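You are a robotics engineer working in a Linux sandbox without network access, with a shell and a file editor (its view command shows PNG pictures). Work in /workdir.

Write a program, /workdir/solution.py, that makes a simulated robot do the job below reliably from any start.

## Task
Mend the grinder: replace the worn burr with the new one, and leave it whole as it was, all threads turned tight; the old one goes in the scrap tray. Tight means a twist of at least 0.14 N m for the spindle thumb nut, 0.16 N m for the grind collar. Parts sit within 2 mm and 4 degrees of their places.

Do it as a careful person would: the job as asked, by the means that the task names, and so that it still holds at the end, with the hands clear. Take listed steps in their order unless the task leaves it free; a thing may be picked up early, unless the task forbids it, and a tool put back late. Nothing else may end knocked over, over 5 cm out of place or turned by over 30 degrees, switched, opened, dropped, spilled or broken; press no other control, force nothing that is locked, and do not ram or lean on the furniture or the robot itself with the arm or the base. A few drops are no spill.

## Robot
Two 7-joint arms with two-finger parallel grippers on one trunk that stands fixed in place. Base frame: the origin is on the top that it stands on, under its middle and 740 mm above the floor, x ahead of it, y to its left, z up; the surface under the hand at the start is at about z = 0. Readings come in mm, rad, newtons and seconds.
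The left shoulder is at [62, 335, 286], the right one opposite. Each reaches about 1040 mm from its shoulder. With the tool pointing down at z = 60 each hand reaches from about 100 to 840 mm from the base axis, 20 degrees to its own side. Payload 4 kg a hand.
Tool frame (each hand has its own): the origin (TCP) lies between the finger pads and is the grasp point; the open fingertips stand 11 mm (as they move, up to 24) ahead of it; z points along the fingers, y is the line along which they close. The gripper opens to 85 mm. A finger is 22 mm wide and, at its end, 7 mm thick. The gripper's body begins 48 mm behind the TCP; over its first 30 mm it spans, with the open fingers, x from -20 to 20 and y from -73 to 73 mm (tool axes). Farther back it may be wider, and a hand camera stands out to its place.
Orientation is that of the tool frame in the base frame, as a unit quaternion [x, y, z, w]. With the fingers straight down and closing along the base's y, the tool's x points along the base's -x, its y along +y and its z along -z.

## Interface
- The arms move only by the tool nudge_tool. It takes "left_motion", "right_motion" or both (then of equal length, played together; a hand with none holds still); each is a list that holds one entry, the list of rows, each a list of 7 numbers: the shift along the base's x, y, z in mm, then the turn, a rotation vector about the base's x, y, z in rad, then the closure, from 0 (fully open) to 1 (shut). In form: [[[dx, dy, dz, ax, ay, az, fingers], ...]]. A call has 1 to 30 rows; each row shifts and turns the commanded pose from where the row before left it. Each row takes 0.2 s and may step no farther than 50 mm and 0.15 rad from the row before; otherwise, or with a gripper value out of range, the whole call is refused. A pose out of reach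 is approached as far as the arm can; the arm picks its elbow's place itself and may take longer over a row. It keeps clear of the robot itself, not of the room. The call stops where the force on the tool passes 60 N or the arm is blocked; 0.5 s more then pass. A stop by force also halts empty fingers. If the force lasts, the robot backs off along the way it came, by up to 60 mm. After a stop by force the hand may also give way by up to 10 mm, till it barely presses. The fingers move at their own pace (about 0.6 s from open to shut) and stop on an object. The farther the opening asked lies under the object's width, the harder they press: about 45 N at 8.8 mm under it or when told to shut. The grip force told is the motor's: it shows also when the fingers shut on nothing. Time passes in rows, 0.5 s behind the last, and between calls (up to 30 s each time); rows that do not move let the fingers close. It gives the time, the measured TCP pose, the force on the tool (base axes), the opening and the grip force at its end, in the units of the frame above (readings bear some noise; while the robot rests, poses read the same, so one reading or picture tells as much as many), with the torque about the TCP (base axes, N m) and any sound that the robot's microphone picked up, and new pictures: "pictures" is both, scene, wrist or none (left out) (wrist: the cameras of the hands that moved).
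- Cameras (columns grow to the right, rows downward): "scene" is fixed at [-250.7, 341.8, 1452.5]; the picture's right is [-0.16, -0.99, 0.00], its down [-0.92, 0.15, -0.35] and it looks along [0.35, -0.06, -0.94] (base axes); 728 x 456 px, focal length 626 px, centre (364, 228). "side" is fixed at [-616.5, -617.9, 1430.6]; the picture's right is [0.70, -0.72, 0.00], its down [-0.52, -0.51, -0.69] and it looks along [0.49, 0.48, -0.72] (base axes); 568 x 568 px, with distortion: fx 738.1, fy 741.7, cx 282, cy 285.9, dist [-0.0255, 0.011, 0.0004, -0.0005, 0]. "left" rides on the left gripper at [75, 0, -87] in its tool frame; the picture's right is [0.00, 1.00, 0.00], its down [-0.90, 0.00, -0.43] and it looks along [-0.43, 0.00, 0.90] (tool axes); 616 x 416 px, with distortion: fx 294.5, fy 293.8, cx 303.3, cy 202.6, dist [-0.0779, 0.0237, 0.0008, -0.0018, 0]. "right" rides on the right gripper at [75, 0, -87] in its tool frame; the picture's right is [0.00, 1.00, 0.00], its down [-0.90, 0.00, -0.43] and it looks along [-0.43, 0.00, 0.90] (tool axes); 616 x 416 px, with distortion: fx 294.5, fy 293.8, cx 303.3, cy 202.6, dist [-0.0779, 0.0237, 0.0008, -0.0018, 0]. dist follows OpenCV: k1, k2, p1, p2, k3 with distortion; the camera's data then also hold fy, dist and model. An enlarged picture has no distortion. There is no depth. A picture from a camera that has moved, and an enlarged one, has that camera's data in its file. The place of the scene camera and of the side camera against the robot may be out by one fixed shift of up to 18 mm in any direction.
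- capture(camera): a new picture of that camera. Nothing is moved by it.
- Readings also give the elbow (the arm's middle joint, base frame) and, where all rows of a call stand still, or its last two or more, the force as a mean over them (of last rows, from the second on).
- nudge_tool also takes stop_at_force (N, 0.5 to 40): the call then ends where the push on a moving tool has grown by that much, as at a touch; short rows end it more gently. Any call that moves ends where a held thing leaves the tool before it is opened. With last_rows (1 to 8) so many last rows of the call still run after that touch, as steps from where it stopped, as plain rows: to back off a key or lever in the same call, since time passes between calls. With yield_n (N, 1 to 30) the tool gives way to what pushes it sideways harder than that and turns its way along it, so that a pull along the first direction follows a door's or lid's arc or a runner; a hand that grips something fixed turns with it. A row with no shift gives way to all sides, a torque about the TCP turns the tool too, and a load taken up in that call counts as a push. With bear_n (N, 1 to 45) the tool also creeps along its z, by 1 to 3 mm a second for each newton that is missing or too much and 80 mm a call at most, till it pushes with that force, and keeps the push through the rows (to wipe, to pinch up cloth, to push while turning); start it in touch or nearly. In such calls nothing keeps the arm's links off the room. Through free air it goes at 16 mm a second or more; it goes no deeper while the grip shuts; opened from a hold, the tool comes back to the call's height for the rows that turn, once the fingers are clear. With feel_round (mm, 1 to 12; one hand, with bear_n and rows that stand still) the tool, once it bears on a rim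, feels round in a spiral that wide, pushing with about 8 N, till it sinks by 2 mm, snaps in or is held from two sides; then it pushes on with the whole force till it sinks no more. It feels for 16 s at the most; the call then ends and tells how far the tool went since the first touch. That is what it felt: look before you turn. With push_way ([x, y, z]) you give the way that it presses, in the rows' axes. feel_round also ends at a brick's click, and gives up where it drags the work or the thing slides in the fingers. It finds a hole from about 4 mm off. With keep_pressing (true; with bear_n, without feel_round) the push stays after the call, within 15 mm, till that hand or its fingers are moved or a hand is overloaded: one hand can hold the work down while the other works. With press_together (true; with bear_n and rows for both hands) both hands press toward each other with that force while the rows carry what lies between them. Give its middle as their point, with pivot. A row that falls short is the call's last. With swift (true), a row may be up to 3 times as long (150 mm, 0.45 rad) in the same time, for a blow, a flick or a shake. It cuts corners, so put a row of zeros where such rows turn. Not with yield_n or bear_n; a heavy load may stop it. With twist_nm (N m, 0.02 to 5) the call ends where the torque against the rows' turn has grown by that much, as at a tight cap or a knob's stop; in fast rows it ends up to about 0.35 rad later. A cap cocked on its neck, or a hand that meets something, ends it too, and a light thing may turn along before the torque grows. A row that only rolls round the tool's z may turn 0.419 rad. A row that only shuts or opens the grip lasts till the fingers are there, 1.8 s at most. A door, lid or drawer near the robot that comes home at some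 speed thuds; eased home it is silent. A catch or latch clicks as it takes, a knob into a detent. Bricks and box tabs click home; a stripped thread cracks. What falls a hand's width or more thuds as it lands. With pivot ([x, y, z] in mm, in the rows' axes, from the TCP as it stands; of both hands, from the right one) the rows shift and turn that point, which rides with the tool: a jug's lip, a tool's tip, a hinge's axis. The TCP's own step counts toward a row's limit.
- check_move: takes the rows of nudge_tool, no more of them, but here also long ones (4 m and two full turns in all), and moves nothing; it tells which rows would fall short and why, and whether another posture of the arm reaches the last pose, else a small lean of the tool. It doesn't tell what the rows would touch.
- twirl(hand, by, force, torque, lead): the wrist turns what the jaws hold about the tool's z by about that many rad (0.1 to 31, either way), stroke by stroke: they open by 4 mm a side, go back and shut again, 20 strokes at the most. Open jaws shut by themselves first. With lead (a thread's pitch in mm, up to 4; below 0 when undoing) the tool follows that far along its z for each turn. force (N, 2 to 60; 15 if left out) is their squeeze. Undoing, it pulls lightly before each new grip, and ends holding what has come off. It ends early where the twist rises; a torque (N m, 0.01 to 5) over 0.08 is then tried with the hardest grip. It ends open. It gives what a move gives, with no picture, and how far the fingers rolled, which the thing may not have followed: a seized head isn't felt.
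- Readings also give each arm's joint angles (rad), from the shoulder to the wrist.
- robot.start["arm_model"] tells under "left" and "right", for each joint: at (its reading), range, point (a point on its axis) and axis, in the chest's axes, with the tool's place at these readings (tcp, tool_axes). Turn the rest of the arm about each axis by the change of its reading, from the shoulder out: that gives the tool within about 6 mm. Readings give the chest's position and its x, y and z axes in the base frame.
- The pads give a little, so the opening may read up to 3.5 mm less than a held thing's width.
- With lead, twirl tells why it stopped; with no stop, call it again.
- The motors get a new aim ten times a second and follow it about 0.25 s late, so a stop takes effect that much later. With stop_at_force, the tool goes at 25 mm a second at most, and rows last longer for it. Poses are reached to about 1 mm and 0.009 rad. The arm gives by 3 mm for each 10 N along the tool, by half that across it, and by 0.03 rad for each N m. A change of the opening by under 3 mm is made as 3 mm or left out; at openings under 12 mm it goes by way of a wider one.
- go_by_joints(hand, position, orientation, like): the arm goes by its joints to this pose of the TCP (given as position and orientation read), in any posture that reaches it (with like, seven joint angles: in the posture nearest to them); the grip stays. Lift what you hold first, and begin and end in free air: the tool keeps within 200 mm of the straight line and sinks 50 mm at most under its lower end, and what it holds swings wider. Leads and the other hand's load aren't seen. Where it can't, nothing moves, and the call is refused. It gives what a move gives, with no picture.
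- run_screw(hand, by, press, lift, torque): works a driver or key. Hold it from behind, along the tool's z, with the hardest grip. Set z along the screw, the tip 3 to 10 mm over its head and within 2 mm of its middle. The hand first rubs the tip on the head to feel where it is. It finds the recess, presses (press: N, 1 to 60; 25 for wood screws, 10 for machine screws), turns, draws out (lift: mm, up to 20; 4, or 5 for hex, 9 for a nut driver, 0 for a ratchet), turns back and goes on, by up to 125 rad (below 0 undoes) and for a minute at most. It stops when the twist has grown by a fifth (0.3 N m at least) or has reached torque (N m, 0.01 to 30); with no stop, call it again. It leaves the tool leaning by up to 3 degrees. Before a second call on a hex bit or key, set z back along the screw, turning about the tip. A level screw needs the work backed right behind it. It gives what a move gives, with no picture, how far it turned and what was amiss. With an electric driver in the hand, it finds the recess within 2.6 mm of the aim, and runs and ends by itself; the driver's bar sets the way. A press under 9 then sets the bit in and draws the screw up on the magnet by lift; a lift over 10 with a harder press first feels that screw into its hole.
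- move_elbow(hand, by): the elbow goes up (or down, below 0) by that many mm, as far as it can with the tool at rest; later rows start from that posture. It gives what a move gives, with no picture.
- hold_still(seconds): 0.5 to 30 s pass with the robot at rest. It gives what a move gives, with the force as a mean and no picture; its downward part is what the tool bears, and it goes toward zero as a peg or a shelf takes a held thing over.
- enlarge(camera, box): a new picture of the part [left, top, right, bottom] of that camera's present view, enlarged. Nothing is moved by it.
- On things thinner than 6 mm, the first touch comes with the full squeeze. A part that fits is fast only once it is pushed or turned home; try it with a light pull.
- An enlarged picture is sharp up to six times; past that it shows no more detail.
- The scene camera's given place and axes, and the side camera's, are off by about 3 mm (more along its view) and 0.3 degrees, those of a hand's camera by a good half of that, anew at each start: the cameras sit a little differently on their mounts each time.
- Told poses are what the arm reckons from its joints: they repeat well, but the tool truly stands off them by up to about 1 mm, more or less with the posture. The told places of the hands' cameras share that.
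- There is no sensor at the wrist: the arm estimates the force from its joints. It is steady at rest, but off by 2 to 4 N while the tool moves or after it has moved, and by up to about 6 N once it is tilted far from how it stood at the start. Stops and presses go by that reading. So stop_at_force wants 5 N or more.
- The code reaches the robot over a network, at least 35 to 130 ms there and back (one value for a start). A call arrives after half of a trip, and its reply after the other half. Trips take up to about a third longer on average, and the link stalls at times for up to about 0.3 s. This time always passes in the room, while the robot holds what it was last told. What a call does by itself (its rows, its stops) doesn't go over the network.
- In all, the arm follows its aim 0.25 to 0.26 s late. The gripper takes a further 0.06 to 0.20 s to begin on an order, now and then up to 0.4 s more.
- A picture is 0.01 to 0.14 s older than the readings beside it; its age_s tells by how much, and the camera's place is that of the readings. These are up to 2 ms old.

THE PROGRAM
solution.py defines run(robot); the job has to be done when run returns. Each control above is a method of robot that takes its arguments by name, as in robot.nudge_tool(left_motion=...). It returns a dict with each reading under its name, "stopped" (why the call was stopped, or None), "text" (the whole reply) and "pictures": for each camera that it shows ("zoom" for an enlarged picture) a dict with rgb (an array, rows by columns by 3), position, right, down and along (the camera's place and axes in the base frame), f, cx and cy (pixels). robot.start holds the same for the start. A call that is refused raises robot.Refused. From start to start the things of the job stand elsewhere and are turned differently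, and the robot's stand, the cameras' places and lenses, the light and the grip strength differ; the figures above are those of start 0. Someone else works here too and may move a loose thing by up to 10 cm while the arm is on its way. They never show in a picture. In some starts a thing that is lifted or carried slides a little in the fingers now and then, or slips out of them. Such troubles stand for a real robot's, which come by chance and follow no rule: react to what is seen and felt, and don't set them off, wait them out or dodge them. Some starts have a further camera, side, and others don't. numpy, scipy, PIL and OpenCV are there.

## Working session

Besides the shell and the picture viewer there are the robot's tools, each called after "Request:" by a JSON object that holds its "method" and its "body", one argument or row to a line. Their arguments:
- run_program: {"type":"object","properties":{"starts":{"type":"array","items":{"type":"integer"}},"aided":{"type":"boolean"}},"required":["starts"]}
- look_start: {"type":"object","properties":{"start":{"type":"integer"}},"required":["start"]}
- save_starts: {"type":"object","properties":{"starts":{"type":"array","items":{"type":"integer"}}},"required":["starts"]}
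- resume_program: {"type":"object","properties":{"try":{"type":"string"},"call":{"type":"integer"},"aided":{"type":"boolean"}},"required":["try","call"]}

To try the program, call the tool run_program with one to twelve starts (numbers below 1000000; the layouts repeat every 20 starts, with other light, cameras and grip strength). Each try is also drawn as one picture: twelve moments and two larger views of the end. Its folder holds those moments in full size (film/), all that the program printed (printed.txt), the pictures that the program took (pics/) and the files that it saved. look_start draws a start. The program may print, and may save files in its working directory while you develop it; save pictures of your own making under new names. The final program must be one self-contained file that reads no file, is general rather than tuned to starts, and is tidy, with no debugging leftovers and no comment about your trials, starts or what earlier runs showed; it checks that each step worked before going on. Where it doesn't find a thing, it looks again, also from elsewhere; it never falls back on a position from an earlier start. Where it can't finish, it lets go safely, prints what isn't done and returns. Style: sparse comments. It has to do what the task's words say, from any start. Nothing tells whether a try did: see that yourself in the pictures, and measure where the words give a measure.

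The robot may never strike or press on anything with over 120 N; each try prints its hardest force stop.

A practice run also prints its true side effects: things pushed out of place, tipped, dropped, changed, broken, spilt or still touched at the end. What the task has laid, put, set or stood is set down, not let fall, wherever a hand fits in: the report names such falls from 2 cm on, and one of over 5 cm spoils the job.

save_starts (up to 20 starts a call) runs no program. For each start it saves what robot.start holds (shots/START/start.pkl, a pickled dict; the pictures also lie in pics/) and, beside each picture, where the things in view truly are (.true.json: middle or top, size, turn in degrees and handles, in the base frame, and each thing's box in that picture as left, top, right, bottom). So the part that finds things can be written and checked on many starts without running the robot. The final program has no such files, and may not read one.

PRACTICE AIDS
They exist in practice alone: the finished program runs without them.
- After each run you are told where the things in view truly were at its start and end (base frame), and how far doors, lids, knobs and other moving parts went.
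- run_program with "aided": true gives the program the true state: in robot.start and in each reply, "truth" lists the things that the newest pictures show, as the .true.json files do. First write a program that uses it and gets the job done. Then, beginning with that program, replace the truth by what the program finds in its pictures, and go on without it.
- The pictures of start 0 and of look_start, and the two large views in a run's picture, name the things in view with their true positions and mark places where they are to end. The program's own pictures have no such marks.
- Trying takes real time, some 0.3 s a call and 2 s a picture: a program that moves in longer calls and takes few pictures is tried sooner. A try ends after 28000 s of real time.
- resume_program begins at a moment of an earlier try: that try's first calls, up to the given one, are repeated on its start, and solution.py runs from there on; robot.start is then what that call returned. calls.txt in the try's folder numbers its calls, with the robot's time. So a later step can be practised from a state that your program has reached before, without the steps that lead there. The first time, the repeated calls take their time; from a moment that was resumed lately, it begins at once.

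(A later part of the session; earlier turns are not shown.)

View /workdir/v/m038.png

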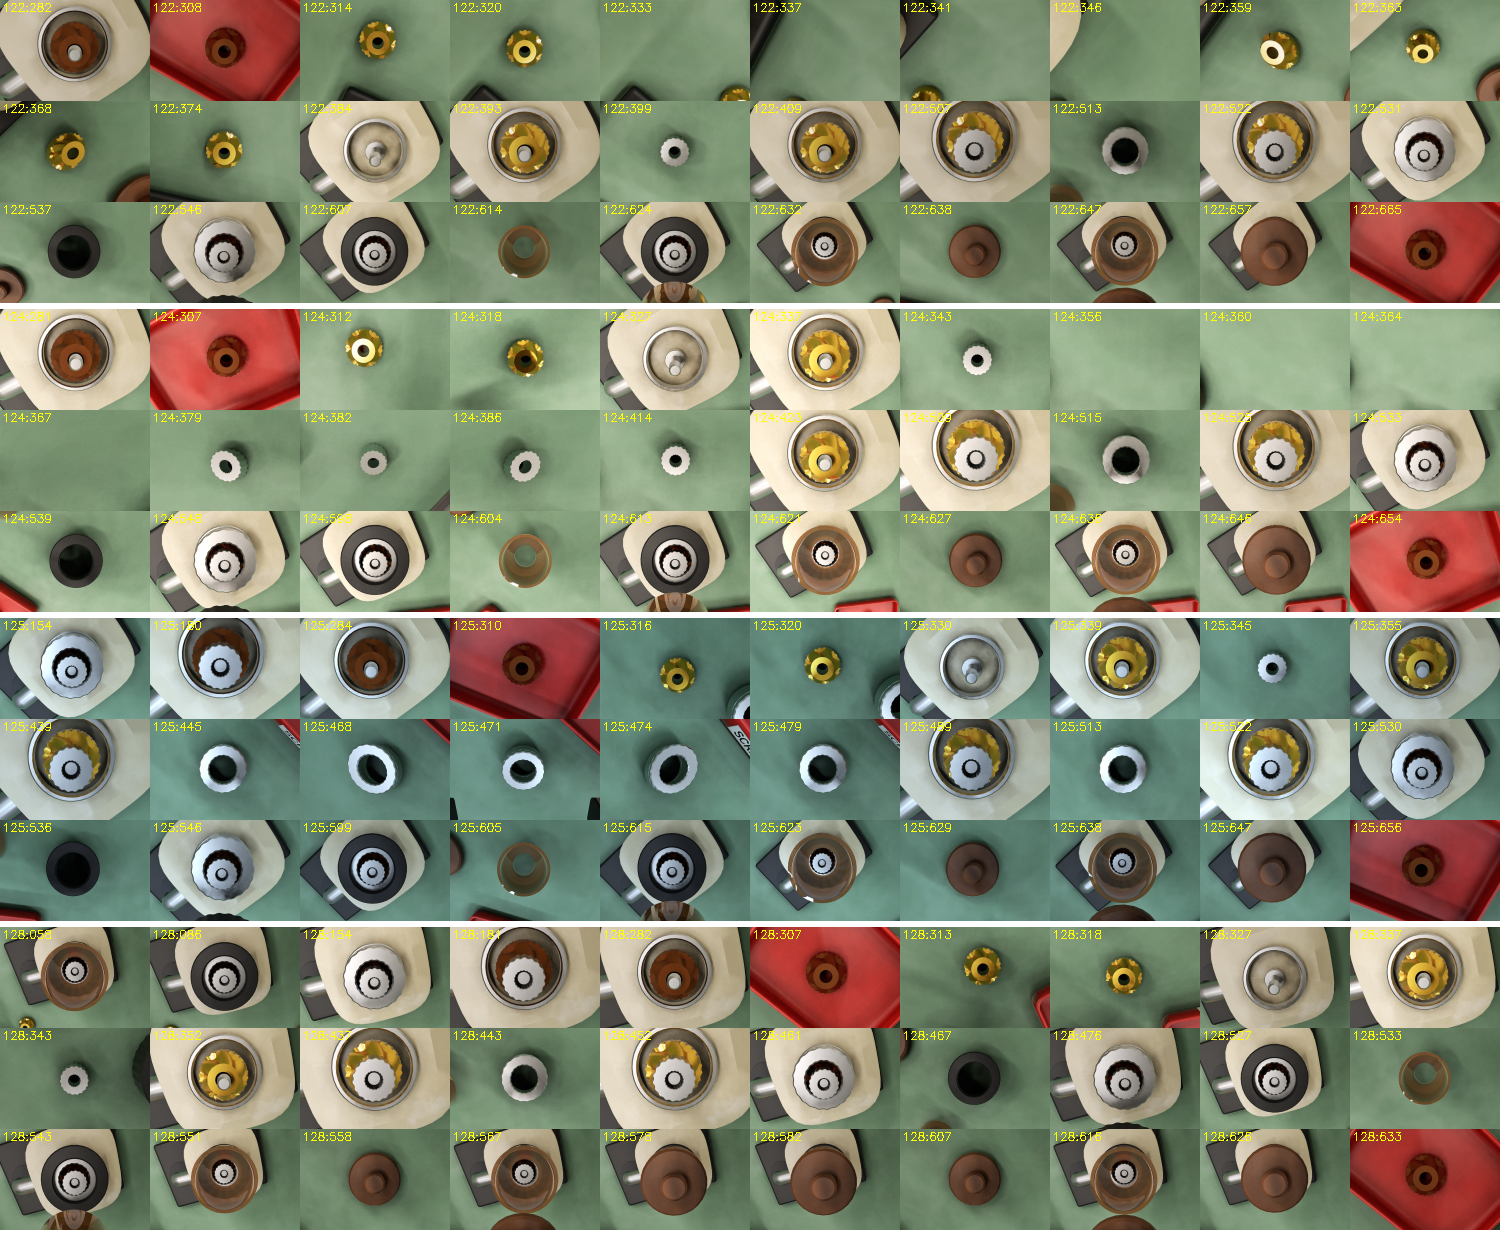

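```bash
cd /workdir && cmp solution.py runs/038_start129/solution.py && cmp solution.py runs/036_start110/solution.py && echo identical && grep -n "print(\|[^.]open(\|pickle\|truth" solution.py; cat runs/036_*/printed.txt runs/038_*/printed.txt | sort | uniq -c; python3 - <<'EOF'
import glob,cv2,numpy as np
ims=[]
for d in sorted(glob.glob('runs/036_*')+glob.glob('runs/038_*')):
    im=cv2.resize(cv2.imread(sorted(glob.glob(d+'/pics/*zoom*.png'))[-3]),(280,189),interpolation=cv2.INTER_AREA)
    cv2.putText(im,d[-3:],(3,16),0,0.55,(0,255,255),2); ims.append(im)
cv2.imwrite('v/m20.png',np.vstack([np.hstack(ims[i:i+5]) for i in range(0,20,5)]))
EOF
```

```text
identical
516:    def open(self, opening):
1274:                print(f"Setback: {setback}")
1295:        print("Not done: " + ", ".join(step[0] for step in steps) if steps else "The grinder is mended.")
      1 Setback: the fingers missed the new burr
      1 Setback: the fingers missed the nut
      1 Setback: the hopper slipped out of the fingers
      1 Setback: the lid does not sit right
      1 Setback: the nut slipped out of the fingers
      2 Setback: the ring does not go on
      2 Setback: the ring slipped out of the fingers
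      1 Setback: the worn burr slipped out of the fingers
     20 The grinder is mended.
```

View /workdir/v/m20.png

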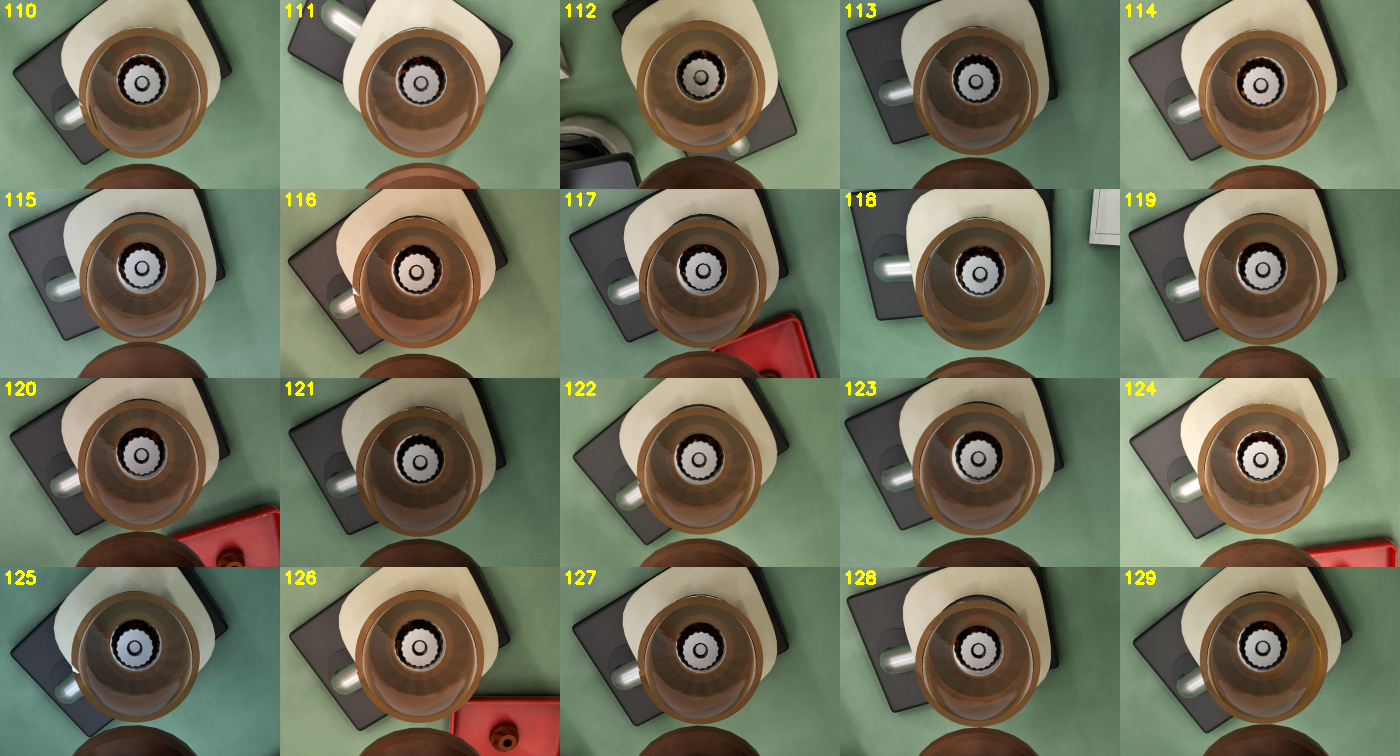

